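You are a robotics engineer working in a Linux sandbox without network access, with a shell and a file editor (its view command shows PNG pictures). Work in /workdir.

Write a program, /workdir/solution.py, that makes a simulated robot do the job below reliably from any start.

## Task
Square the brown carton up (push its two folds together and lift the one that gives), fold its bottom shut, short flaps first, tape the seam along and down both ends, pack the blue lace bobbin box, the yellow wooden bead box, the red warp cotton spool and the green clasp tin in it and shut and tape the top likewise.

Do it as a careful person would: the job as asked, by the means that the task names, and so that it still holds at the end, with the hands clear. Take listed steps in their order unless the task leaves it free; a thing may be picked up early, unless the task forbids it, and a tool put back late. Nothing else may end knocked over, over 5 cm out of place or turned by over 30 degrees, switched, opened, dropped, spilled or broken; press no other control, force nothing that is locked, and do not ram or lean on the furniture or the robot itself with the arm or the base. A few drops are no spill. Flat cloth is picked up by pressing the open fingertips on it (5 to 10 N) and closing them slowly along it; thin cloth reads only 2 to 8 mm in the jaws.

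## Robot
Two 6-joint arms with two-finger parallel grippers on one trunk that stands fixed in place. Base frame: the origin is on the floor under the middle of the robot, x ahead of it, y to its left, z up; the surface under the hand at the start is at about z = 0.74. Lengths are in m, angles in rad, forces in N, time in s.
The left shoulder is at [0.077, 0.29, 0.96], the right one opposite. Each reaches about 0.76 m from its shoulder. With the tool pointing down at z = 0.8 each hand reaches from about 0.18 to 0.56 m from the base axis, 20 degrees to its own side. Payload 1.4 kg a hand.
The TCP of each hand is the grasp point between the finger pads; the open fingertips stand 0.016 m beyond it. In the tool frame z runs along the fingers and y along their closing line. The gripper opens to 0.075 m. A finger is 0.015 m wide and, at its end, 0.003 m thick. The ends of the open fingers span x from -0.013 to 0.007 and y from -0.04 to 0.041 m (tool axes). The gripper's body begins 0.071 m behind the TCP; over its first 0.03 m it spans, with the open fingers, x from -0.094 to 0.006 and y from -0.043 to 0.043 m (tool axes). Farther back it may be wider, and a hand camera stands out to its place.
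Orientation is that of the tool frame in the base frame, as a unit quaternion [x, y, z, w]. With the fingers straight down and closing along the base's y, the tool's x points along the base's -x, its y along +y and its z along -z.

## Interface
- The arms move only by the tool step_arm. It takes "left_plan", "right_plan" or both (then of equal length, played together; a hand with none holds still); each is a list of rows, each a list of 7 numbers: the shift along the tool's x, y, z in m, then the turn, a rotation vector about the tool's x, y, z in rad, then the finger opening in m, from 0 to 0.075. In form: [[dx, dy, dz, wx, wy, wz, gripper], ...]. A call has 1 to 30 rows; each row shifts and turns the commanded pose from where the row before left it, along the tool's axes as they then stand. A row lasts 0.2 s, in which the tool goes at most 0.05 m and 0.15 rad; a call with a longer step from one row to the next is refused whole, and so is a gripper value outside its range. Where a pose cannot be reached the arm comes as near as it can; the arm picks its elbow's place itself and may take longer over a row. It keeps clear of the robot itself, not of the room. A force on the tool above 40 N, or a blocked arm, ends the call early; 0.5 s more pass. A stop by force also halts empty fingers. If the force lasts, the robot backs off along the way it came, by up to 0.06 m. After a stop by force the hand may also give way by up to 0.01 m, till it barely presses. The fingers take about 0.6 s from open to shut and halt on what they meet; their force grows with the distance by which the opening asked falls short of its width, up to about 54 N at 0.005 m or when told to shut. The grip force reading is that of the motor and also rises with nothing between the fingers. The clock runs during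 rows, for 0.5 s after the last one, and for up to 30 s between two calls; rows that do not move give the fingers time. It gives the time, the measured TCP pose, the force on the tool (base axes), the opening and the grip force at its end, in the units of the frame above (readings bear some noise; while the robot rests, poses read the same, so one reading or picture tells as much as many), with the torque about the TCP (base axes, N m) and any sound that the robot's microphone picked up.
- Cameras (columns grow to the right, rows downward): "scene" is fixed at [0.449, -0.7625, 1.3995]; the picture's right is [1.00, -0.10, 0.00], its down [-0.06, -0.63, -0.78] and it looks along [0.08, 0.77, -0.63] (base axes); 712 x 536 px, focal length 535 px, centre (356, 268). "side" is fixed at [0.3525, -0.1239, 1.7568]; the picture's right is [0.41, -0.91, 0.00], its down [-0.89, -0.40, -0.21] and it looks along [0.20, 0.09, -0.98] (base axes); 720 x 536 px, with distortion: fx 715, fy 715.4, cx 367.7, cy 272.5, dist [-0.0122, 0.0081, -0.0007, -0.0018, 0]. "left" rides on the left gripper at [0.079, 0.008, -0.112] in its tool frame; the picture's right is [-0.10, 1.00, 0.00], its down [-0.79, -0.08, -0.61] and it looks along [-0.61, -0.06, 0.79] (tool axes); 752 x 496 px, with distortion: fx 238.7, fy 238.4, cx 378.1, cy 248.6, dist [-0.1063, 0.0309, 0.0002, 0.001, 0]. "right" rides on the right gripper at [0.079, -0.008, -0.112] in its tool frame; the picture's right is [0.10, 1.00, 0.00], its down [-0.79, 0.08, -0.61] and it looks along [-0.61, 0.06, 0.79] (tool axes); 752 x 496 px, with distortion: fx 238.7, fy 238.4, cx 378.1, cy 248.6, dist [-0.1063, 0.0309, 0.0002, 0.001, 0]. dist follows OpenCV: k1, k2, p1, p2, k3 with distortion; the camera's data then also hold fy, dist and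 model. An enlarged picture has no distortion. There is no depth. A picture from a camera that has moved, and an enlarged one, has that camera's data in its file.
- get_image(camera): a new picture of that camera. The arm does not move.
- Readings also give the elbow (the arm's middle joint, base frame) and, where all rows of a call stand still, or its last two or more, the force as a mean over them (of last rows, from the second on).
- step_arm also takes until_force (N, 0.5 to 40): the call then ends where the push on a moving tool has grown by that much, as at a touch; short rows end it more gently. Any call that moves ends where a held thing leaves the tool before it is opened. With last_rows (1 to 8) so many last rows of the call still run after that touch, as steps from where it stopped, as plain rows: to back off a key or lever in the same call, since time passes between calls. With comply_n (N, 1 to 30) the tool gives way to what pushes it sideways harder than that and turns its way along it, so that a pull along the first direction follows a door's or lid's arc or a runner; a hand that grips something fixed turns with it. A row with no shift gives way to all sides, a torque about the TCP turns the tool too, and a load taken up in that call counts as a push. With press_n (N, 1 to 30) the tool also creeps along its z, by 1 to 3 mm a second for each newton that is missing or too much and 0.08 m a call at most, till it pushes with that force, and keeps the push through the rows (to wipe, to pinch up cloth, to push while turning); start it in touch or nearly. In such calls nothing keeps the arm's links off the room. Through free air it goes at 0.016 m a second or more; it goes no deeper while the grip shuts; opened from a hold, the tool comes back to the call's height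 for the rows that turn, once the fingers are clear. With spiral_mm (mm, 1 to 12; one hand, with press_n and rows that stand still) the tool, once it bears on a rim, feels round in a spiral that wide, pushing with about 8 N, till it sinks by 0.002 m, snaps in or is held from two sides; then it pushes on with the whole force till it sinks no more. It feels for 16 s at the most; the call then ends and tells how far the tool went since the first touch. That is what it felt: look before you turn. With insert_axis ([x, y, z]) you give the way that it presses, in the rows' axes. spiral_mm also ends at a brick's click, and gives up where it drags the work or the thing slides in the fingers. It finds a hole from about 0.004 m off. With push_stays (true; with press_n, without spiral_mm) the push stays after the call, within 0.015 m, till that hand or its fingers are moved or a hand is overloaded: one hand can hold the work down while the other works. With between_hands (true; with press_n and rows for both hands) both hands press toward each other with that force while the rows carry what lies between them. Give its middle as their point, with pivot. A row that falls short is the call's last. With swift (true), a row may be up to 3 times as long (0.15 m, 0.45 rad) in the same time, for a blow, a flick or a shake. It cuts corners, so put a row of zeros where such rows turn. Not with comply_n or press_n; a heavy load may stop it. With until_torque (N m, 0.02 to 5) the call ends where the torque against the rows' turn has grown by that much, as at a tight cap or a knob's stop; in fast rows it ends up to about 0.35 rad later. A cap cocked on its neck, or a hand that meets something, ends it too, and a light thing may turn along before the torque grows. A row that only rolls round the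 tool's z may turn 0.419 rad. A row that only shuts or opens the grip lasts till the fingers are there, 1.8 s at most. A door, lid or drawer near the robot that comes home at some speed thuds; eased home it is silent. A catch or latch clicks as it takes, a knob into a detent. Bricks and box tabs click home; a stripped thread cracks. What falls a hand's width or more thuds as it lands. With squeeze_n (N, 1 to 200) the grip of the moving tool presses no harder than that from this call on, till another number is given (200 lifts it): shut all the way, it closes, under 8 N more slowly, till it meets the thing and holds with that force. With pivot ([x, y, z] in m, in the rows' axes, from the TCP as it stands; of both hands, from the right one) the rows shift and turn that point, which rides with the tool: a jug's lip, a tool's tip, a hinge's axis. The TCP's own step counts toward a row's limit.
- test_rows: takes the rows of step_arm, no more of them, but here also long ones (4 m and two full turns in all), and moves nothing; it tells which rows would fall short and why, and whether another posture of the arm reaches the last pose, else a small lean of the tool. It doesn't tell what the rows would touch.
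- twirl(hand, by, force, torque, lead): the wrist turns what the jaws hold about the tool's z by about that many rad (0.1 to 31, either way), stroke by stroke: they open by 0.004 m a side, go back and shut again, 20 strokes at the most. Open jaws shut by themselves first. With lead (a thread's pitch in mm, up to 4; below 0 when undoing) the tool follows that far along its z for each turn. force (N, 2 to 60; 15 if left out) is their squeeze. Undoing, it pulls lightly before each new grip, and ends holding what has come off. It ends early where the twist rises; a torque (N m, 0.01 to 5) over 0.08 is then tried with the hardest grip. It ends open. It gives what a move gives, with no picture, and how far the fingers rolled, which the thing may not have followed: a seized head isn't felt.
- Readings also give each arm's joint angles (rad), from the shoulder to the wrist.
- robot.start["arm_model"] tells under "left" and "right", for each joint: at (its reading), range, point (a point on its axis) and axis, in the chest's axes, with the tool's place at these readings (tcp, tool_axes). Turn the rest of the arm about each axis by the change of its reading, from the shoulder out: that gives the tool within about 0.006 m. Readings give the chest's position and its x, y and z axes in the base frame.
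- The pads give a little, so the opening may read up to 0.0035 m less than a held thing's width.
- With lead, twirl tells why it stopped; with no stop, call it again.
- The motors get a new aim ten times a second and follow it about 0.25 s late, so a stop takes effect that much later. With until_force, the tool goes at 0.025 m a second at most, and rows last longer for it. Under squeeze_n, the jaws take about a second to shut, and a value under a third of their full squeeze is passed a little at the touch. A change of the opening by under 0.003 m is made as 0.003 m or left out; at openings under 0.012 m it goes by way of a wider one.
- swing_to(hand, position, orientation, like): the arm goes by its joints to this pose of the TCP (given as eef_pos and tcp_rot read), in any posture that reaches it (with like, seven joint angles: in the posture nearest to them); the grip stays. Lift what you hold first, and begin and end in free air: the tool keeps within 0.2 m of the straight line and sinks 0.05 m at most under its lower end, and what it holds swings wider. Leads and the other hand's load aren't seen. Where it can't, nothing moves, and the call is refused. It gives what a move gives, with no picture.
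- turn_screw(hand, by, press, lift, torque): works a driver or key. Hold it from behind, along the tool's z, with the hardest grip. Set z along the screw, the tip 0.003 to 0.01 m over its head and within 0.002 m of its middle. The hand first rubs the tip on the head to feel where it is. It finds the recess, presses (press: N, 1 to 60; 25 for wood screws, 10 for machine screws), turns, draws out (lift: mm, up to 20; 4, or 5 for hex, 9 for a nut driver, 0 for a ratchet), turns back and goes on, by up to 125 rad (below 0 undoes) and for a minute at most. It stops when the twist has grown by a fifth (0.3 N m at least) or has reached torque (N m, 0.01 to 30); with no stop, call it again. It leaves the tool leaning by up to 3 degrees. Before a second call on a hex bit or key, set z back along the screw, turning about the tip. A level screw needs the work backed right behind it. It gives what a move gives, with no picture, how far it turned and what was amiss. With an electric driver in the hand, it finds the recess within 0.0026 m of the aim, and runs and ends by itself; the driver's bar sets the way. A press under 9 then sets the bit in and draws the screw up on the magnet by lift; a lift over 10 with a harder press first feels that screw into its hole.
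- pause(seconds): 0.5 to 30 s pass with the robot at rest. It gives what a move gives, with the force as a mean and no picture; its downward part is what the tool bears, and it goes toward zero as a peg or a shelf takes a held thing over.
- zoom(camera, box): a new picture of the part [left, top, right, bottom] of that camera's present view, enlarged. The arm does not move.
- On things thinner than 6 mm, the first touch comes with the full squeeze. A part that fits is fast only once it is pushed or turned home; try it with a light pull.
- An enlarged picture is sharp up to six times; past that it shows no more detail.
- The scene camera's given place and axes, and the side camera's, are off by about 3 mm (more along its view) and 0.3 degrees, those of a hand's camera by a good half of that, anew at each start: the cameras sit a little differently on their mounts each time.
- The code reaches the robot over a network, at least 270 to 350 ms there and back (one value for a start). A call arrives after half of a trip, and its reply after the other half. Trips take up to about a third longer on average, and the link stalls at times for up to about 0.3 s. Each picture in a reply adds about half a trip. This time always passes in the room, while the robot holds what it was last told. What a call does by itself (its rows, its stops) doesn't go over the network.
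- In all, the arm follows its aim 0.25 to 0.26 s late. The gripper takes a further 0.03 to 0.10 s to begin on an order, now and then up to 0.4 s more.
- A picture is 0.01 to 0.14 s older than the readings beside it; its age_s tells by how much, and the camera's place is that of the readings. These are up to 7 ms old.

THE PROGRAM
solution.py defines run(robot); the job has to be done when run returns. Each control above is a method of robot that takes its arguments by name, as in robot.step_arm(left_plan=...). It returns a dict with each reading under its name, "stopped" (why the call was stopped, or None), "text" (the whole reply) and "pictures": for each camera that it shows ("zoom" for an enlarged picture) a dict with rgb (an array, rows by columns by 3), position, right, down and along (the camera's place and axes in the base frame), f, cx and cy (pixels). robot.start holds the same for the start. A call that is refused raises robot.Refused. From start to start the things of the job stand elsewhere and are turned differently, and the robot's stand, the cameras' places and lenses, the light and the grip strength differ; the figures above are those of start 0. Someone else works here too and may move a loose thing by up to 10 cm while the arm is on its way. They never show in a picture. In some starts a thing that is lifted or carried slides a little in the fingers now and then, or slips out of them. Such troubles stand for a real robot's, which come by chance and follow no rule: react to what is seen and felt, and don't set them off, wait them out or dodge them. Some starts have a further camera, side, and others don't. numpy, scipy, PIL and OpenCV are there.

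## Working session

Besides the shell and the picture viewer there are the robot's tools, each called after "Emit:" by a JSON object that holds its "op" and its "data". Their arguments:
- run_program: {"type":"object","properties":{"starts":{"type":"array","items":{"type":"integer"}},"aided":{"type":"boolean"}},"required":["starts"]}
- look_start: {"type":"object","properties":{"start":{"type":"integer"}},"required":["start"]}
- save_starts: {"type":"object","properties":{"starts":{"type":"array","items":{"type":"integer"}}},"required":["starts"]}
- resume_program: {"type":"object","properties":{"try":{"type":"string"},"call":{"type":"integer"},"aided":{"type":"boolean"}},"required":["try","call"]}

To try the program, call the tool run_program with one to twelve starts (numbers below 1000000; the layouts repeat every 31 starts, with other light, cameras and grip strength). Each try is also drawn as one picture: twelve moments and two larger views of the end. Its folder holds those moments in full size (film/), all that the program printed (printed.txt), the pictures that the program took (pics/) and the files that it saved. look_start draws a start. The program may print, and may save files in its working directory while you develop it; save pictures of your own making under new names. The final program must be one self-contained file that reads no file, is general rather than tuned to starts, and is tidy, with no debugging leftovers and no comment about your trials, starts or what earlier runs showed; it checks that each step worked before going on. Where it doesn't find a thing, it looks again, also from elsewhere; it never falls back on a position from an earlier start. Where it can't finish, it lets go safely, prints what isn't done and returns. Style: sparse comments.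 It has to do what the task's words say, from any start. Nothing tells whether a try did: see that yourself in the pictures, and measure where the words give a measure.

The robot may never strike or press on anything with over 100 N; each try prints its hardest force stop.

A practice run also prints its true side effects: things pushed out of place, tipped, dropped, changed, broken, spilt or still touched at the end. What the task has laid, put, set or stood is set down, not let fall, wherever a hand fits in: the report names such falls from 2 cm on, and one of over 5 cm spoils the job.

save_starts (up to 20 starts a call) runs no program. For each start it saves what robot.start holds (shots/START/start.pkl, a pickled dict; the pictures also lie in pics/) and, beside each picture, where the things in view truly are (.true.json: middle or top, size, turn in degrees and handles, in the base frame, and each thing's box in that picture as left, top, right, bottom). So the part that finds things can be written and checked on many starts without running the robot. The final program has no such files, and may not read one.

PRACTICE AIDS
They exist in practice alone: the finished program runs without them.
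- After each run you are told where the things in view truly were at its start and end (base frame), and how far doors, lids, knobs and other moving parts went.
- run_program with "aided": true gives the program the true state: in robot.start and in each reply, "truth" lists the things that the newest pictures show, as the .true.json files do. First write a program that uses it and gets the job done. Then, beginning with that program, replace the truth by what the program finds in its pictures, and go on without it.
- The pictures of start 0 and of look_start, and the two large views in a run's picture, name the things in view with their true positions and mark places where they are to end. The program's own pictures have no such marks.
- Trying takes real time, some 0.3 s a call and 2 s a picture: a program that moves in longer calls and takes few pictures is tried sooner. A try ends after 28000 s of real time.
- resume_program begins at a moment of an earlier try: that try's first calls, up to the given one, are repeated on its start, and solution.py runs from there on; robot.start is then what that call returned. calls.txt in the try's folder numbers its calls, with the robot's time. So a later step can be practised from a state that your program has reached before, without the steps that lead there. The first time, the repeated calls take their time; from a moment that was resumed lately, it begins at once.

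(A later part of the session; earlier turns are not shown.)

```bash
cd /workdir; cat src/f_carton.py src/f_things.py src/g_square.py
```

```text
# ---------------------------------------------------------------- watching the carton

class Carton:
    """The opened carton: its pose, its skew and the angles of the flaps at both ends."""

    def __init__(self, pose, skew=0.0, upper=(0, 0, 0, 0), lower=(0, 0, 0, 0)):
        self.pose, self.skew, self.upper, self.lower = pose, skew, np.array(upper, float), np.array(lower, float)
        self.middle = pose((0, 0, -0.05))
        self.place = on_table((*self.middle[:2], bearing(pose.R[:, 1]) - np.pi / 2))
        self.tilt = np.arctan2(self.place.R[:, 0] @ pose.R[:, 2], pose.R[2, 2])
        self.support = 0.0

    def parts(self):
        return moved(self.pose, open_carton(self.skew, self.upper, self.lower))

    def bounds(self):
        return bounds(self.pose, open_carton(self.skew, self.upper, self.lower))

    def panels(self):
        """Boxes for the walls and the flaps."""
        walls = [(flat_pose((0, 0, -0.05), 0).shifted(s * vec(*at, 0)), vec(*half, 0.05)) for s in (1, -1)
                 for at, half in (((0.07, 0), (0.0015, 0.1)), ((0, 0.1), (0.07, 0.0015)))]
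        return [(self.pose * pose, half) for pose, half in walls + flaps(1, self.upper) + flaps(-1, self.lower)]

    def resting(self, place, tilt):
        """This carton on the table, its middle over the place, rolled about the seam's direction."""
        pose = place * Pose((0, 0, 0), rot_y(tilt)) * flat_pose((0, 0, 0.05), 0)
        lowest = pose(np.vstack(open_carton(self.skew, self.upper, self.lower)[0][0]))[:, 2].min()
        return Carton(pose.shifted((TABLE - lowest) * UP), self.skew, self.upper, self.lower)

    def other_end(self):
        return Carton(self.pose * Pose((0, 0, -0.1), rot_y(np.pi)), -self.skew, self.lower[[1, 0, 2, 3]], self.upper[[1, 0, 2, 3]])

    def fitted(self, views, loose=0.06, hanging=False):
        def carton(x):
            pose = self.pose.turned(self.pose.R[:, 1], x[4]).turned(UP, x[3], self.middle).shifted(x[:3])
            return Carton(pose, x[5], x[6:10], x[10:])
        spread = (0.008, 0.008, 0.008, 0.06, 0.2, 0.04) if hanging else (0.012, 0.012, 1e-4, 0.08, 1e-4, 0.04)
        fit = Fit(views, lambda x: carton(x).parts(), np.r_[np.zeros(5), self.skew, self.upper, self.lower],
                  np.r_[spread, loose * np.ones(4), np.where(self.lower > 1, 1e-4, 0.04)]).solve()
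        found = carton(fit.x)
        found.support = fit.support
        log('   carton', numbers(found.place), np.degrees([found.place.yaw, found.tilt, found.skew, *found.upper, *found.lower]).round(),
            round(fit.support, 2))
        return found

    def sought(self, views):
        """This carton where its bulk best covers what is brown in the views."""
        points = np.dstack([GRID[::3, ::3], np.full(GRID[::3, ::3].shape[:2], TABLE + 0.08)]).reshape(-1, 3)
        points = points[np.linalg.norm(points - self.middle, axis=1) < 0.42]
        seen = [points[v.sees(points)] for v in views]
        brown = [np.where(CARD.covers(v.colours(p)), 1, -1) for v, p in zip(views, seen)]
        planes = np.unique(ConvexHull(self.place.inv()(np.vstack(self.parts()[0][0]))).equations.round(3), axis=0)

        def cost(*x):
            back = on_table(x).inv()
            return -sum(b[np.isfinite(struck(planes, back(v.pose.p), (p - v.pose.p) @ back.R.T))].sum() for v, p, b in zip(views, seen, brown))
        here = numbers(self.place)
        return self.resting(on_table(cheapest(cost, *zip(here - (0.16, 0.16, 1), here + (0.16, 0.16, 1)))[0]), self.tilt)

    def flap_angles(self, views, *others):
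        """For each upper flap, its supposed angle, unless one of the others fits the outlines clearly better."""
        def score(upper):
            fit = Fit(views, lambda x: Carton(self.pose, self.skew, x, self.lower).parts(), upper, (0.1,) * 4).improve(12).improve(5)
            return fit.hits.sum() - 0.45 * fit.counts.sum(), fit.x
        most, upper = score(self.upper)
        for k in range(4):
            for angle in rad(others):
                if abs(angle - upper[k]) > 0.3:
                    found, angles = score(np.where(np.arange(4) == k, angle, upper))
                    if found > most + 10:
                        most, upper = found, angles
        return upper

    def taped(self, views):
        """How much deeper the colour is along the seam than beside it: on top, and down both ends."""
        def contrast(points, normal):
            found = []
            for v in views:
                lines = [self.pose(vec(*points) + (x, 0, 0)) for x in (-0.048, -0.011, 0.011, 0.048)]
                seen = np.all([v.sees(line) for line in lines], axis=0)
                facing = unit(v.pose.p - lines[1].mean(axis=0)) @ self.pose.R @ normal
                if facing > 0.2 and seen.sum() > 3:
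                    depth = np.array([hue_and_depth(v.colours(line[seen]))[1] for line in lines])
                    found.append(np.percentile(depth[1:3].mean(axis=0) - depth[::3].min(axis=0), 25))
            return max(found, default=np.nan)
        top = contrast([(0, y, 0.002) for y in np.linspace(-0.085, 0.085, 12)], UP)
        return vec(top, *[contrast([(0, s * 0.1015, z) for z in np.linspace(-0.04, -0.01, 8)], vec(0, s, 0)) for s in (1, -1)])


def watching(hand, target, distance=0.25, lean=rad(38), aside=0.0):
    out = heading(bearing(target - shoulder(hand)) + aside)
    R = frame(mix(-UP, out, lean), -out)
    return eased(hand, Pose(target - R @ (-0.01, 0, distance), R))


def bounds(pose, parts):
    corners = np.vstack([s for solids, _, _ in parts for s in solids])
    return Pose(pose((corners.min(axis=0) + corners.max(axis=0)) / 2), pose.R), np.ptp(corners, axis=0) / 2


def room(A, *without):
    """Boxes that the hands keep clear of."""
    boxes = [PLATFORM] + [bounds(pose, SHAPES[name]) for name, pose in A.things.items() if name not in without]
    return boxes + ([A.carton.bounds()] if A.carton and 'carton' not in without else [])


def look_all(A):
    return A.look(*HANDS, *A.fixed)


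def step_back(A, target, aside=0.0):
    go(A, room(A), left=watching('left', target, 0.28, rad(48), rad(-20) + aside), right=watching('right', target, aside=rad(8) + aside),
       grip={h: OPEN for h in HANDS})


def inspect(A, loose=0.06):
    """Steps back from the opened carton and measures it; searches for it if it is not as supposed."""
    def merit(carton):
        return carton.support + 0.15 * (carton.lower.max() > 1 and (carton.other_end().taped(views) > 0.17).any())

    guesses, views = [A.carton] + A.doubts, []
    for aside in 0, rad(25), rad(-20):
        step_back(A, A.carton.middle, aside)
        views += look_all(A)
        found = max((g.fitted(views, loose) for g in guesses), key=merit)
        if found.support < 0.62:
            found = max([g.sought(views).fitted(views, loose).fitted(views, loose) for g in guesses] + [found], key=merit)
        if found.support > 0.55:
            A.carton, A.doubts = found, []
            truth(A)
            return views
    raise Trouble('the carton is not seen clearly')


def approach(A, grip, **poses):
    """Brings the hands near the opened carton, and makes sure that it is still there."""
    go(A, room(A), grip, **poses)
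    found = A.carton.fitted(look_all(A))
    if found.support < 0.35 or not found.place.near(A.carton.place, 0.015, 8):
        raise Trouble('the carton has moved')
    return found


# ---------------------------------------------------------------- loose things

def seek(A, name):
    """Looks for a thing around its last place, then all over the table."""
    last = [A.things.pop(name).p] if name in A.things else []
    for target in last + [vec(0.48, y, TABLE) for y in (0.18, -0.45, -0.1)]:
        aims = {h: target if abs(target[1] - shoulder(h)[1]) < 0.5 else vec(0.45, -0.1 * SIDE[h], TABLE) for h in HANDS}
        go(A, room(A), **{h: watching(h, aims[h] + 0.06 * UP, 0.24, rad(35), rad(-12)) for h in HANDS if h not in A.held})
        pose = find(look_all(A), name)
        if pose:
            A.things[name] = pose
            return
    raise Trouble(f'the {name} is nowhere to be seen')


def spot(A, name, *cameras):
    """Measures a thing's place anew; tells whether it is about where it was."""
    before = A.things[name]
    pose, fit = locate(A.look(*cameras), SHAPES[name], before, (0.012, 1e-3 if name in ROUND else 0.15))
    log('   spot', name, numbers(before), numbers(pose), round(fit.support, 2), int(fit.hits.sum()), true_of(A, name))
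    if fit.support > 0.4:
        A.things[name] = pose
    else:
        seek(A, name)
    return fit.support > 0.4 and pose.near(before, 0.014, 12)


def take(A, hand, name, width, plan):
    """plan() gives the pose for the grip and the opening for the approach, from where the thing now lies."""
    for _ in range(5):
        pose, opening = plan()
        grip = A.things[name].inv() * pose
        go(A, room(A), {hand: opening}, **{hand: eased(hand, pose.back(0.075), rad(3))})
        if spot(A, name, hand):
            break
    else:
        raise Trouble(f'the {name} does not stay in one place')
    pose = A.things[name] * grip
    A.move(**{hand: pose.back(0.035)})
    error = np.clip(A.read(hand).p - A.cmd[hand].p, -0.006, 0.006)
    A.move(**{hand: pose.shifted(-0.7 * error)}, step=0.015, rest=1)
    A.jaws(hand, 0, 12 if name in ITEMS else 200)
    if not -0.008 < A.opening(hand) - width < 0.018:
        raise Trouble(f'the fingers missed the {name}')
    A.held[hand] = name, width, pose, opening
    return pose


def set_down(A, hand, pose, opening=None):
    opening = opening or A.held[hand][3]
    A.move(**{hand: pose.shifted(0.012 * UP)})
    A.move(**{hand: pose.shifted(-0.001 * UP)}, step=0.007, rest=1)
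    del A.held[hand]
    A.load[hand] = NOTHING
    A.jaws(hand, opening)
    A.move(**{hand: eased(hand, pose.back(0.075), rad(3))})


def outline_points(name, pose):
    centre, half = bounds(pose, SHAPES[name])
    grid = np.mgrid[-1:1:9j, -1:1:5j, 0:1].reshape(3, -1).T
    return np.column_stack([centre(grid * half)[:, :2], np.full(len(grid), TABLE + 0.005), np.zeros(len(grid))])


def free_place(A, name, wish, gap, taken=()):
    """The place nearest to the wish where a thing lies on the table, that far from all else."""
    boxes = room(A, name) + list(taken)
    for shift in sorted(np.mgrid[-0.24:0.25:0.015, -0.24:0.25:0.015, 0:1].reshape(3, -1).T, key=np.linalg.norm):
        points = outline_points(name, wish.shifted(shift))
        cells = np.rint((points[:, :2] - GRID[0, 0]) / CELL).astype(int)
        inland = ndimage.map_coordinates(A.table, cells.T, order=0)
        if np.percentile(inland, 15) > 0.012 and min(clear_of_box(points, *b) for b in boxes) > gap:
            return wish.shifted(shift)
    raise Trouble(f'the table has no room for the {name}')


def hardship(hand, pose, opening, boxes, gap=0.006):
    """Zero for a pose well within reach and clear of everything, one at the limit of either."""
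    clear = clear_of_room(placed(pose, hand_balls(opening)), boxes)
    return max(0, 1 - joints(hand, pose)[1] / rad(9)) ** 2 + max(0, 1 - clear / gap) ** 2


def item_grip(name, pitch, depth, along=0.0):
    R = frame(mix(-UP, heading(0), pitch), -heading(0))
    return Pose(vec(along, 0, ITEMS[name][1][2] - depth) + R @ (0.003, 0, -0.008), R)


def plan_shift(A, hand, name, goal):
    """The easiest way to move an item; a box that lies awkwardly far out is taken askew."""
    _, width, height = ITEMS[name][1]
    boxes = room(A, name)

    def way(spin, pitch, side, askew, opening, depth, swing):
        start = A.things[name].turned(UP, spin if name in ROUND else np.pi * round(spin / np.pi))
        grip, pad, end = item_grip(name, pitch, depth), start((0, 0, height - depth)), goal.turned(UP, swing)
        return start, (start * grip).turned(start.R[:, 0], side, pad).turned(UP, askew, pad), end, end * grip

    def cost(spin, pitch, side, askew, opening, depth, swing):
        start, pick, _, put = way(spin, pitch, side, askew, opening, depth, swing)
        wishes = pitch / 1.2, side / 0.3, askew / 0.4, (0.018 - depth) / 0.02, loose * wrap(swing, np.pi) / 0.6
        poses = put, put.back(0.075), pick.back(0.075)
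        return np.square(wishes).sum() + 3 * (hardship(hand, pick, opening, boxes + [bounds(start, SHAPES[name])])
                                              + sum(hardship(hand, p, opening, boxes) for p in poses))

    loose = name not in ROUND
    x, price = cheapest(cost, (-np.pi, np.pi), (-0.5, 1.05), (-0.4 * loose, 0.4 * loose), (-0.55 * loose, 0.55 * loose),
                        (width + 0.012, min(OPEN, width + 0.03)), (0.008, 0.02), (-np.pi, np.pi))
    log('   plan', hand, name, np.degrees(x[[1, 2, 3, 6]]).round(), x[4:6], round(price, 2))
    return price, *way(*x)[1:], x[4]


def shift_item(A, name, goal):
    hand = min(HANDS, key=lambda h: plan_shift(A, h, name, goal)[0] + 0.3 * SIDE[h])
    rest(A, HANDS[1 - HANDS.index(hand)])
    end = put = None

    def plan():
        nonlocal end, put
        _, pick, end, put, opening = plan_shift(A, hand, name, goal)
        return pick, opening

    pick = take(A, hand, name, ITEMS[name][1][1], plan)
    A.load[hand] = item_balls(name, put.inv() * end)
    A.move(**{hand: eased(hand, pick.shifted(0.065 * UP), rad(3))})
    go(A, room(A, name), **{hand: eased(hand, put.shifted(0.065 * UP), rad(3))})
    set_down(A, hand, put)
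    A.things[name] = end
    spot(A, name, hand)


def item_balls(name, pose):
    length, width, height = ITEMS[name][1]
    return placed(pose, np.array([(x, 0, height / 2, 0.55 * width) for x in np.linspace(-0.5, 0.5, 3) * (length - width)]))


def rest(A, hand):
    """Takes a hand to its own side."""
    pose = watching(hand, vec(0.47, -0.24 * SIDE[hand], TABLE), 0.26, rad(25))
    if not A.cmd[hand].near(pose, 0.02, 10):
        go(A, room(A), **{hand: pose})


# ---------------------------------------------------------------- squaring

SQUARING = on_table((0.45, -0.17, rad(3)))


def see_flat(A):
    if 'carton' not in A.things:
        seek(A, 'carton')
    step_back(A, A.things['carton'].p)
    spot(A, 'carton', *HANDS, *A.fixed)


def reach_flat(A, grip, **poses):
    go(A, room(A), grip, **poses)
    before = A.things['carton']
    if not spot(A, 'carton', *HANDS, *A.fixed):
        raise Trouble('the flat carton has moved')
    A.things['carton'] = before


def drag(A, goal):
    """Slides the flat carton under two fingertips."""
    start = A.things['carton']
    across = heading(np.pi / 2 + start.yaw - start.toward(goal, 0.5).yaw)
    spots = {h: start.inv()(start.p - SIDE[h] * 0.095 * across + 0.009 * UP) for h in HANDS}

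    def pose(h, place, lift=0.0, over=0.0):
        out = unit((place(spots[h]) - shoulder(h)) * (1, 1, 0))
        beyond = over * unit(goal(spots[h]) - start(spots[h]))
        return tip_pose(place(spots[h]) + lift * UP + beyond, mix(-UP, out, leans[h]), -out)

    leans = {h: rad(10) for h in HANDS}
    for h in HANDS:
        while leans[h] < rad(40) and margin(h, [pose(h, p, lift) for p in (start, goal) for lift in (0, 0.06)]) < rad(8):
            leans[h] += rad(4)

    reach_flat(A, {h: 0 for h in HANDS}, **{h: pose(h, start, 0.05) for h in HANDS})
    A.move(*[pose(h, start, 0.002) for h in HANDS])
    A.move(*[[pose(h, start)] * 5 + [pose(h, start.toward(goal, k / 4)) for k in range(1, 5)] + [pose(h, goal, 0, 0.012)]
             for h in HANDS], step=0.009, press_n=7)
    A.move(*[pose(h, goal, 0.06) for h in HANDS])
    for h in HANDS:
        A.reset(h)
    A.things['carton'] = goal


def square(A):
    """The left hand stops the left fold, the right hand pushes the right one and lifts it over."""
    flat = A.things['carton']
    v, u = flat.R[:, 0], -flat.R[:, 1]
    origin = flat.p - 0.07 * u
    fold_error = 0.0

    def blocker(gap, lift=0.0, tilt=27, push=0.0):
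        pose = tip_pose(origin - (gap + 0.103) * u + (lift + 0.001) * UP, mix(-UP, u, rad(tilt)), -v)
        return leaning('left', pose, push * (u - 0.3 * UP))

    def lifter(angle, lean=0, push=0.0, down=0.0, lift=0.0, gap=0.0):
        fold = origin + (0.1 + gap + fold_error) * u + (0.006 + lift) * UP + 0.14 * mix(u, UP, rad(angle))
        z = mix(-UP, u, rad(lean))
        pose = tip_pose(fold + 0.011 * z + 0.0142 * mix(u, UP, rad(lean)), z, u)
        return leaning('right', pose, -push * u - down * UP, fold)

    def squeeze(*rows):
        A.move([blocker(0.01, -0.003, push=0.65 * f) for _, _, f in rows], [lifter(*row) for row in rows], step=0.012, turn=0.05)
        return np.linalg.norm(A.read('right')((-0.013, 0, 0.01)) - A.read('left')((0, 0, TIP)))

    reach_flat(A, {'left': 0, 'right': 0.045}, left=blocker(0.012, 0.05), right=lifter(2, lift=0.05, gap=0.012))
    A.feel(left=blocker(0.012), right=lifter(2, gap=0.012))
    for lean in -10, -14, -7:
        A.move(blocker(0.012, -0.003), lifter(2, lean, gap=0.012, lift=0.003))
        A.move(right=lifter(2, lean, gap=-0.038 - fold_error, lift=0.003), step=0.008, rest=1)
        fold_error += (A.read('right').p - lifter(2, lean).p) @ u
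        shut = squeeze((2, lean, 7), (2, lean, 15), (3, lean, 20))
        closer = shut - squeeze((7, lean, 23), (7, lean - 6, 23), (8, lean + 4, 23), (16, lean, 21), (26, lean, 17), (36, lean, 11))
        log('   closer', fold_error, closer)
        if 0.002 < closer < 0.03:
            break
        if closer > 0.03:
            raise Trouble('the fold slipped from the finger')
        squeeze((26, lean, 10), (14, lean, 10), (4, lean, 8), (3, lean, 0))
        A.move(blocker(0.022, 0.002), lifter(2, lean, gap=0.02, lift=0.01), step=0.012)
    else:
        raise Trouble('the carton does not open')
    squeeze((45, -5, 7))
    plan = (55, -3, 6, 1), (65, 2, 5.5, 3), (75, 8, 5, 6), (85, 12, 4.5, 8)
    A.move(blocker(0.012, -0.002, 36), [lifter(*row) for row in plan], step=0.015)
    A.move([blocker(0.05, 0.03, 40), blocker(0.13, 0.2, 20)], step=0.04)
    plan = (95, 15, 3.5, 9), (105, 18, 2.5, 9), (115, 20, 1.5, 9), (125, 20, 1, 8), (134, 20, 1, 9)
    A.move(right=[lifter(*row) for row in plan], step=0.012)
    A.pause(4)
    plan = (130, 5), (115, 5), (100, 4), (90, 2)
    A.move(right=[lifter(a, 20, 1, down) for a, down in plan] + [lifter(85, lift=0.06, gap=0.02)], step=0.015)
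    del A.things['carton']
    A.carton = Carton(Pose(origin + fold_error * u - 0.05 * v + 0.0715 * UP, frame(-v, UP)))
```

```bash
cd /workdir; cat src/h_fold.py src/i_tape.py src/j_turn.py
```

```text
# ---------------------------------------------------------------- folding the flaps

TAPING = on_table((0.43, -0.145, rad(42)))


def short_pose(box, hand, angle, gap=0.003, push=0.0, arm=0.043, opening=0.065):
    """The inner fingertip behind a short flap at that angle; the outer finger hangs outside the end wall."""
    s = -SIDE[hand]
    R = frame((np.tan(rad(30)), -s * np.tan(rad(20)), -1), -heading(rad(-10 * s)))
    flap = Pose((0, s * 0.1015, -0.003), rot((1, 0, 0), s * rad(angle)))
    tip = flap((0.015, s * gap, arm))
    pose = box * Pose(tip + s * R[:, 1] * opening / 2, R).back(TIP)
    return leaning(hand, pose, (box * flap).R @ (0, -s * push, 0), box(tip))


def spread(A):
    """Bends both short flaps outward, out of the way of the packing hand."""
    at = lambda h, *a, **k: short_pose(A.carton.pose, h, *a, **k)
    approach(A, {h: 0.065 for h in HANDS}, **{h: at(h, 0, -0.028, arm=0.095) for h in HANDS})
    plan = (0, 0), (-10, 2.5), (-20, 4), (-35, 3.6), (-50, 3.3), (-70, 3.2), (-90, 3.3)
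    A.move(*[[at(h, 0, -0.028)] + [at(h, a, -0.003, -f) for a, f in plan] for h in HANDS], step=0.012, rest=5)
    A.move(*[[at(h, a, -0.003) for a in (-70, -45)] + [at(h, -20, -0.01, arm=0.095)] for h in HANDS], step=0.02)
    A.carton.upper[2:] = rad(-40)


def fold_short(A, most):
    """Creases each short flap against its end wall, and with both in the fingers brings the carton to the taping place."""
    box, goal = A.carton.pose, A.carton.resting(TAPING, 0)
    at = lambda h, *a, **k: short_pose(box, h, *a, **k)
    pinch = 0.043 * np.sin(rad(most)) + 0.0042
    shut = lambda h, place: short_pose(place, h, most, 0.0015, opening=pinch)
    plan = (0, 0), (10, 2.5), (20, 4.2), (30, 3.8), (45, 3.5), (60, 3.2), (75, 3.2), (90, 3.3), (115, 3.5)
    against = [max(0, f * np.cos(rad(a))) for a, f in plan]
    if A.carton.upper[2:].min() < rad(-20):
        approach(A, {h: 0.065 for h in HANDS}, **{h: at(h, 0, 0.088, arm=0.02) for h in HANDS})
        A.move(*[[at(h, 0, 0.03, 1, 0.025), at(h, 0, push=2.5), at(h, 20, push=3.5), at(h, 35, push=3.5)] for h in HANDS], step=0.012)
        A.move(at('left', 0, 0.03), [at('right', 0, 0.03), at('right', 0, 0.03, arm=-0.012)], step=0.02)
        A.carton.upper[2:] = 0
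    else:
        approach(A, {h: 0.065 for h in HANDS}, left=at('left', 0, 0.03), right=at('right', 0, 0.03, arm=-0.012))
    A.move([at('left', a, push=f) for a, f in plan], [at('right', 0, push=f, arm=-0.012) for f in against], step=0.01)
    A.move(shut('left', box), at('right', 0, 0.02), grip={'left': pinch}, step=0.02, rest=1)
    A.move([leaning('left', shut('left', box), -f * box.R[:, 1]) for f in against], [at('right', a, push=f) for a, f in plan], step=0.01)
    A.move(right=shut('right', box), grip={'right': pinch}, step=0.02, rest=1)
    A.carton, A.carton.upper[2:] = goal, rad(90)
    A.move(*[[shut(h, box.toward(goal.pose, k / 4)) for k in range(5)] for h in HANDS], step=0.01, rest=8)
    box = goal.pose
    A.move(*[[at(h, a) for a in (115, 90, 70)] + [at(h, 70).back(0.05)] for h in HANDS], grip={h: 0.065 for h in HANDS}, step=0.02)


def long_pose(box, hand, angle, gap=0.004, push=0.0, arm=0.053, aside=0.0):
    """The shut fingertips behind a long flap at that angle: the left hand has the far flap, the right hand the near one."""
    s = -SIDE[hand]
    inward, across, roll = rad({'left': (40, -55, 160), 'right': (40, 20, 75)}[hand])
    flap = Pose((s * 0.0715, 0, 0), rot((0, 1, 0), -s * rad(angle)))
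    pose = box * tip_pose(flap((s * gap, 0.02, arm)), (-s * np.tan(inward), np.tan(across), -1), heading(roll))
    return leaning(hand, pose, (box * flap).R @ (-s * push, 0, 0) - s * aside * box.R[:, 0])


def fold_long(A):
    box = A.carton.pose
    at = lambda h, *a, **k: long_pose(box, h, *a, **k)
    plan = (0, 0), (10, 3.5), (20, 6), (30, 5.5), (45, 5), (60, 4.5), (75, 4.5), (90, 7)
    against = [f * np.cos(rad(a)) for a, f in plan]
    approach(A, {h: 0 for h in HANDS}, left=at('left', 0, 0.03, arm=0), right=at('right', 0, 0.03))
    A.move([at('left', 0, push=f, arm=-0.006) for f in against], [at('right', a, push=f) for a, f in plan], step=0.01)
    A.move([at('left', 0, 0.02, arm=0), at('left', 0, 0.02)], at('right', 90, push=9, arm=0.045), step=0.02)
    A.move([at('left', a, push=f) for a, f in plan], [at('right', 90, push=9, arm=0.045, aside=0.6 * f) for f in against], step=0.01)
    A.pause(2)
    log('   long tips', [box.inv()(A.read(h)((0, 0, TIP))) for h in HANDS])
    A.move(*[[at(h, a) for a in (90, 65, 40)] + [at(h, 30, 0.03)] for h in HANDS], step=0.015)
    A.carton.upper[:2] = rad(51)


# ---------------------------------------------------------------- taping

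def gun_grip(back, tilt, side):
    return Pose((-back, 0.033, -0.007), frame((np.sin(tilt), 0, -np.cos(tilt)), (side, 0, 0)))


WORK_GRIP = gun_grip(0.19, rad(25), 1)
HANDLE = 0.024
GUN_READY = on_table((0.43, -0.53, rad(58)))
GUN_BALLS = np.array([(-0.105, 0.058, 0, 0.059), (0, 0, 0, 0.03), (-0.04, 0.02, 0, 0.035), (-0.27, 0.033, 0, 0.022)])


def shift_gun(A, goal):
    if 'gun' not in A.things:
        seek(A, 'gun')

    def plan():
        ends = [(p * GUN_MIDDLE).shifted(up * UP) for p in (A.things['gun'], goal) for up in (0, 0.03)]
        grips = [gun_grip(0.22, rad(tilt), -1) for tilt in range(0, 50, 5)]
        return ends[0] * max(grips, key=lambda g: min(margin('right', [p * g for p in ends]), rad(8))), 0.05

    pose = take(A, 'right', 'gun', HANDLE, plan)
    start = A.things['gun']
    A.home = A.home or start
    way = [start.toward(goal, k / 4) * start.inv() * pose for k in range(5)]
    A.move(right=[p.shifted(0.028 * UP) for p in way], step=0.02)
    set_down(A, 'right', way[-1])
    A.things['gun'] = goal
    spot(A, 'gun', 'right')


def take_gun(A):
    def plan():
        if abs(wrap(A.things['gun'].yaw - GUN_READY.yaw)) > rad(15):
            shift_gun(A, free_place(A, 'gun', GUN_READY, 0.02))
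        return A.things['gun'] * GUN_MIDDLE * WORK_GRIP, 0.05

    if 'gun' not in A.things:
        seek(A, 'gun')
    pose = take(A, 'right', 'gun', HANDLE, plan)
    A.load['right'] = placed(WORK_GRIP.inv(), GUN_BALLS)
    A.move(right=pose.shifted(0.15 * UP))


def lay_gun(A):
    pose = A.held['right'][2]
    go(A, room(A, 'gun'), right=pose.shifted(0.12 * UP))
    A.move(right=pose.shifted(0.04 * UP))
    set_down(A, 'right', pose)


def gun_pose(roller, along, lean):
    """The gun upright over its roller, its handle leaning back from the way it goes."""
    down, side = -mix(UP, along, rad(lean)), np.cross(UP, along)
    return Pose(roller, np.column_stack([down, np.cross(side, down), side]))


def taper(box, y, z, lean, force=(0, 0), x=0.0):
    roller = box((x, y, z))
    gun = gun_pose(roller, box.R[:, 1], lean)
    return leaning('right', leaning('right', gun * WORK_GRIP, 5.3 * UP, gun((-0.11, 0.05, 0))), box.R @ (0, *force), roller)


def hold_pose(box, z, y=0.075, force=0.0, against=0.0):
    return leaning('left', box * tip_pose((0, y, z), (0, -np.tan(rad(42)), -1), (0, 1, 0)), -force * UP - against * box.R[:, 1])


def keep_pose(box, z, force=0.0, y=0.04):
    return leaning('left', box * tip_pose((0.05, y, z), (-1, -0.9, -1), (0, 1, 0)), -force * UP)


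def tape(A):
    """The left hand holds the flaps down; the gun goes up one end, along the seam and down the other end."""
    box = A.carton.pose
    at = lambda *a, **k: taper(box, *a, **k)
    hold = lambda against: hold_pose(box, 0.006, force=16, against=against)
    take_gun(A)
    approach(A, {'left': 0.06}, left=hold_pose(box, 0.08))
    A.move(left=hold_pose(box, 0.045), step=0.012)
    A.move(left=[hold_pose(box, z, force=f) for z, f in ((0.035, 3), (0.02, 7), (0.006, 14))], step=0.008)
    A.carton.upper[:2] = np.pi / 2
    go(A, room(A, 'gun'), right=at(-0.17, -0.04, 0, x=-0.03))
    A.move([hold(0), hold(0), hold(5)], [at(-0.135, -0.062, 0), at(-0.115, -0.062, 0), at(-0.115, -0.062, 0, (7, 0))], step=0.008, rest=4)
    where(A)
    A.move(right=[at(-0.115, z, 0, (7, 1)) for z in (-0.055, -0.02)], step=0.004)
    A.move([hold(5), hold(4), hold(3), hold(1), hold(0)], [at(-0.115, -0.01, 0, (7, 1))]
           + [at(-0.103 - 0.012 * np.cos(a), 0.003 + 0.011 * np.sin(a), 5, (6 - 5 * np.sin(a), -7 * np.sin(a))) for a in rad([0, 30, 60, 90])]
           + [at(-0.02, 0.013, 10, (0.5, -8))], step=0.008)
    where(A)
    A.move(left=[hold_pose(box, 0.006, force=3), hold_pose(box, 0.03, 0.08)], step=0.012)
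    A.move(left=keep_pose(box, 0.03), grip={'left': 0})
    A.move(left=[keep_pose(box, 0.005), keep_pose(box, 0.003, 12)], step=0.008)
    A.move(right=[at(0.04, 0.013, 15, (0.5, -7)), at(0.09, 0.013, 20, (0.5, -6)), at(0.108, 0.013, 25, (0, -2)), at(0.13, 0.008, 35),
                  at(0.13, -0.015, 58)], step=0.009)
    A.move(right=[at(0.113, -0.015, 58), at(0.113, -0.015, 58, (-3, 0)), at(0.113, -0.06, 58, (-3, -0.5))], step=0.008)
    where(A)
    A.heard = ''
    for lean in 42, 36, 31, 26:
        A.move(right=at(0.113, -0.06, lean, (-3, 0)), step=0.008)
        if 'snap' in A.heard:
            break
    A.move([keep_pose(box, 0.003, 6), keep_pose(box, 0.005), keep_pose(box, 0.05).back(0.05)],
           [at(0.14, -0.055, 40), at(0.15, 0, 30), at(0.13, 0.06, 20)], step=0.015)
    rest(A, 'left')
    lay_gun(A)


# ---------------------------------------------------------------- moving the carton

STANDING = on_table((0.44, -0.13, rad(22)))
TURNING = on_table((0.44, -0.1, rad(-3)))
PACKING = on_table((0.44, -0.19, rad(7)))


def stand_up(A):
    """Lifts the lying carton by the upper flap of its near end and sets it down on its far end."""
    lying, goal = A.carton.pose, A.carton.resting(STANDING, 0)
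    edge = Pose(lying((0.0715, 0.03 + 0.07 * A.carton.skew, 0.07)), np.column_stack([-lying.R[:, 2], lying.R[:, 1], UP]))
    z = heading(rad(10))
    grip = edge * tip_pose((0.028, 0, 0), z, np.cross(z, UP)).turned((0, 1, 0), rad(35), (0, 0, 0))
    at = lambda ahead, up: grip.shifted(edge.R @ (ahead, 0, up))

    def hung(tilt):
        hinge = flat_pose((0.0715, 0.03, 0), 0).turned((0, 1, 0), -rad(tilt), (-0.073, 0, TABLE - goal.pose.p[2])).p
        return goal.pose * Pose(hinge - 0.058 * rot_y(rad(80))[:, 0], frame(rot_y(rad(80)) @ z, (0, -1, 0)))

    approach(A, {'right': 0.07}, right=at(-0.05, 0))
    A.move(right=at(0.008, 0), step=0.015)
    A.move(right=at(0.012, 0.025), step=0.008, grip={'right': 0}, rest=3)
    log('   flap', A.opening('right'))
    A.carton, A.doubts = goal, [A.carton]
    A.move(right=at(0.03, 0.1), step=0.02)
    above = hung(22).shifted(0.02 * UP)
    A.move(right=[A.cmd['right'].toward(above, 0.5).shifted(0.03 * UP), above], step=0.02)
    A.move(right=[hung(tilt) for tilt in (22, 15, 8, 0)], step=0.012, rest=1)
    A.jaws('right', 0.04)
    A.move(right=[eased('right', A.cmd['right'].shifted(d * UP)) for d in (0.03, 0.06)])


def carry(A, place, over=False):
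    """Takes the carton by its end walls between two fingertips. To turn it over, they roll a quarter turn; its weight may swing it on."""
    start = A.carton
    pivot = vec(0, 0, -0.02 if start.lower.max() > 1 else -0.05)
    goal = start.resting(place, 0 if over else start.tilt)
    first, last = Pose(start.pose(pivot), start.place.R), Pose(goal.pose(pivot), place.R)
    high = Pose((*last.p[:2], TABLE + 0.14), last.R)
    rolled = lambda axle, angle: axle * Pose((0, 0, 0), rot_y(angle))
    stages = [(first, start), (last, goal)] + [(rolled(axle, np.pi / 2), goal) for axle in (high, last) if over]

    def clamp(hand, stance, axle, gap=0.0, force=0.0):
        steep, slope, spin = stance
        inward = vec(0, SIDE[hand], 0)
        R = frame(mix(rot_y(slope)[:, 0], inward, steep), inward) @ rot_z(spin)
        corner = max((R @ (x, y, TIP) for x in (-0.013, 0.007) for y in (-0.003, 0.003)), key=inward.dot)
        contact = -(0.102 + gap - 0.0003 * force) * inward
        grip = axle * Pose(contact - corner, R)
        return leaning(hand, grip, axle.R @ inward * force, axle(contact)) if force else grip

    def stance_for(hand):
        boxes = [room(A, 'carton') + carton.panels() for _, carton in stages]

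        def cost(*stance):
            poses = [clamp(hand, stance, axle, 0.02) for axle, _ in stages]
            wishes = (stance[0] - 0.85) ** 2 + 0.3 * over * np.cos(stance[2]) ** 2 - 0.4 * margin(hand, poses)
            return wishes + sum(hardship(hand, pose, 0, b, 0.02) for pose, b in zip(poses, boxes))
        stance, price = cheapest(cost, (0.5, 1.15), (-0.2, 1.9), (-2, 4.5))
        log('   stance', hand, np.degrees(stance).round(), round(price, 2))
        return stance

    def hold(*axles, **options):
        A.move(*[[clamp(h, stances[h], axle, 0, 9) for axle in axles] for h in HANDS], step=0.012, turn=0.07, **options)

    stances = {h: stance_for(h) for h in HANDS}
    approach(A, {h: 0 for h in HANDS}, **{h: clamp(h, stances[h], first, 0.035) for h in HANDS})
    A.carton = goal
    A.move(*[[clamp(h, stances[h], first, *row) for row in ((0.004, 0), (0, 3), (0, 9))] for h in HANDS], step=0.01)
    end = Pose((*last.p[:2], first.p[2]), last.R)
    hold(*[first.toward(end, t).shifted(0.008 * UP) for t in np.linspace(0, 1, 5)])
    if over:
        A.doubts = [start.resting(place, tilt) for tilt in rad([90, 180, -90])]
        hold(*[rolled(high, angle) for angle in np.linspace(0, np.pi / 2, 6)], rest=8)
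        views = look_all(A)
        hanging = [Carton(rolled(high, tilt) * flat_pose(-pivot, 0), start.skew, start.upper, start.lower) for tilt in rad(np.arange(-90, 71, 20))]
        tilt = max((c.fitted(views, hanging=True) for c in hanging), key=lambda c: c.support).tilt
        true_box(A)
        A.carton = start.resting(place, 0 if tilt > -0.8 else -np.pi / 2)
        roll = np.clip(np.pi / 2 + A.carton.tilt - tilt, 0, rad(98))
        last = rolled(Pose((*high.p[:2], A.carton.pose(pivot)[2]), high.R), roll)
        hold(rolled(high, roll))
    hold(last.shifted(-0.002 * UP))
    A.move(*[[clamp(h, stances[h], last, *row) for row in ((0, 3), (0.004, 0), (0.035, 0))] for h in HANDS], step=0.008)


def bring(A, place, distance=0.025, degrees=8):
    """Sees to it that the opened carton stands at the place."""
    for _ in range(3):
        inspect(A)
        if A.carton.place.near(place, distance, degrees):
            return
        carry(A, place)
    raise Trouble('the carton does not come to its place')


def upend(A):
    for _ in range(4):
        inspect(A)
        if abs(A.carton.tilt) < 0.5:
            return
        if A.carton.place.near(TURNING, 0.07, 20):
            stand_up(A)
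        else:
            carry(A, TURNING)
    raise Trouble('the carton does not stand up')


def change_ends(A):
    A.carton.upper = rad([87, 87, 95, 95])
    A.carton = A.carton.other_end()


def turn_over(A):
    for _ in range(8):
        inspect(A)
        if abs(A.carton.tilt) < 0.5:
            return
        carry(A, TURNING, A.carton.place.near(TURNING, 0.05, 8))
    raise Trouble('the carton does not turn over')
```

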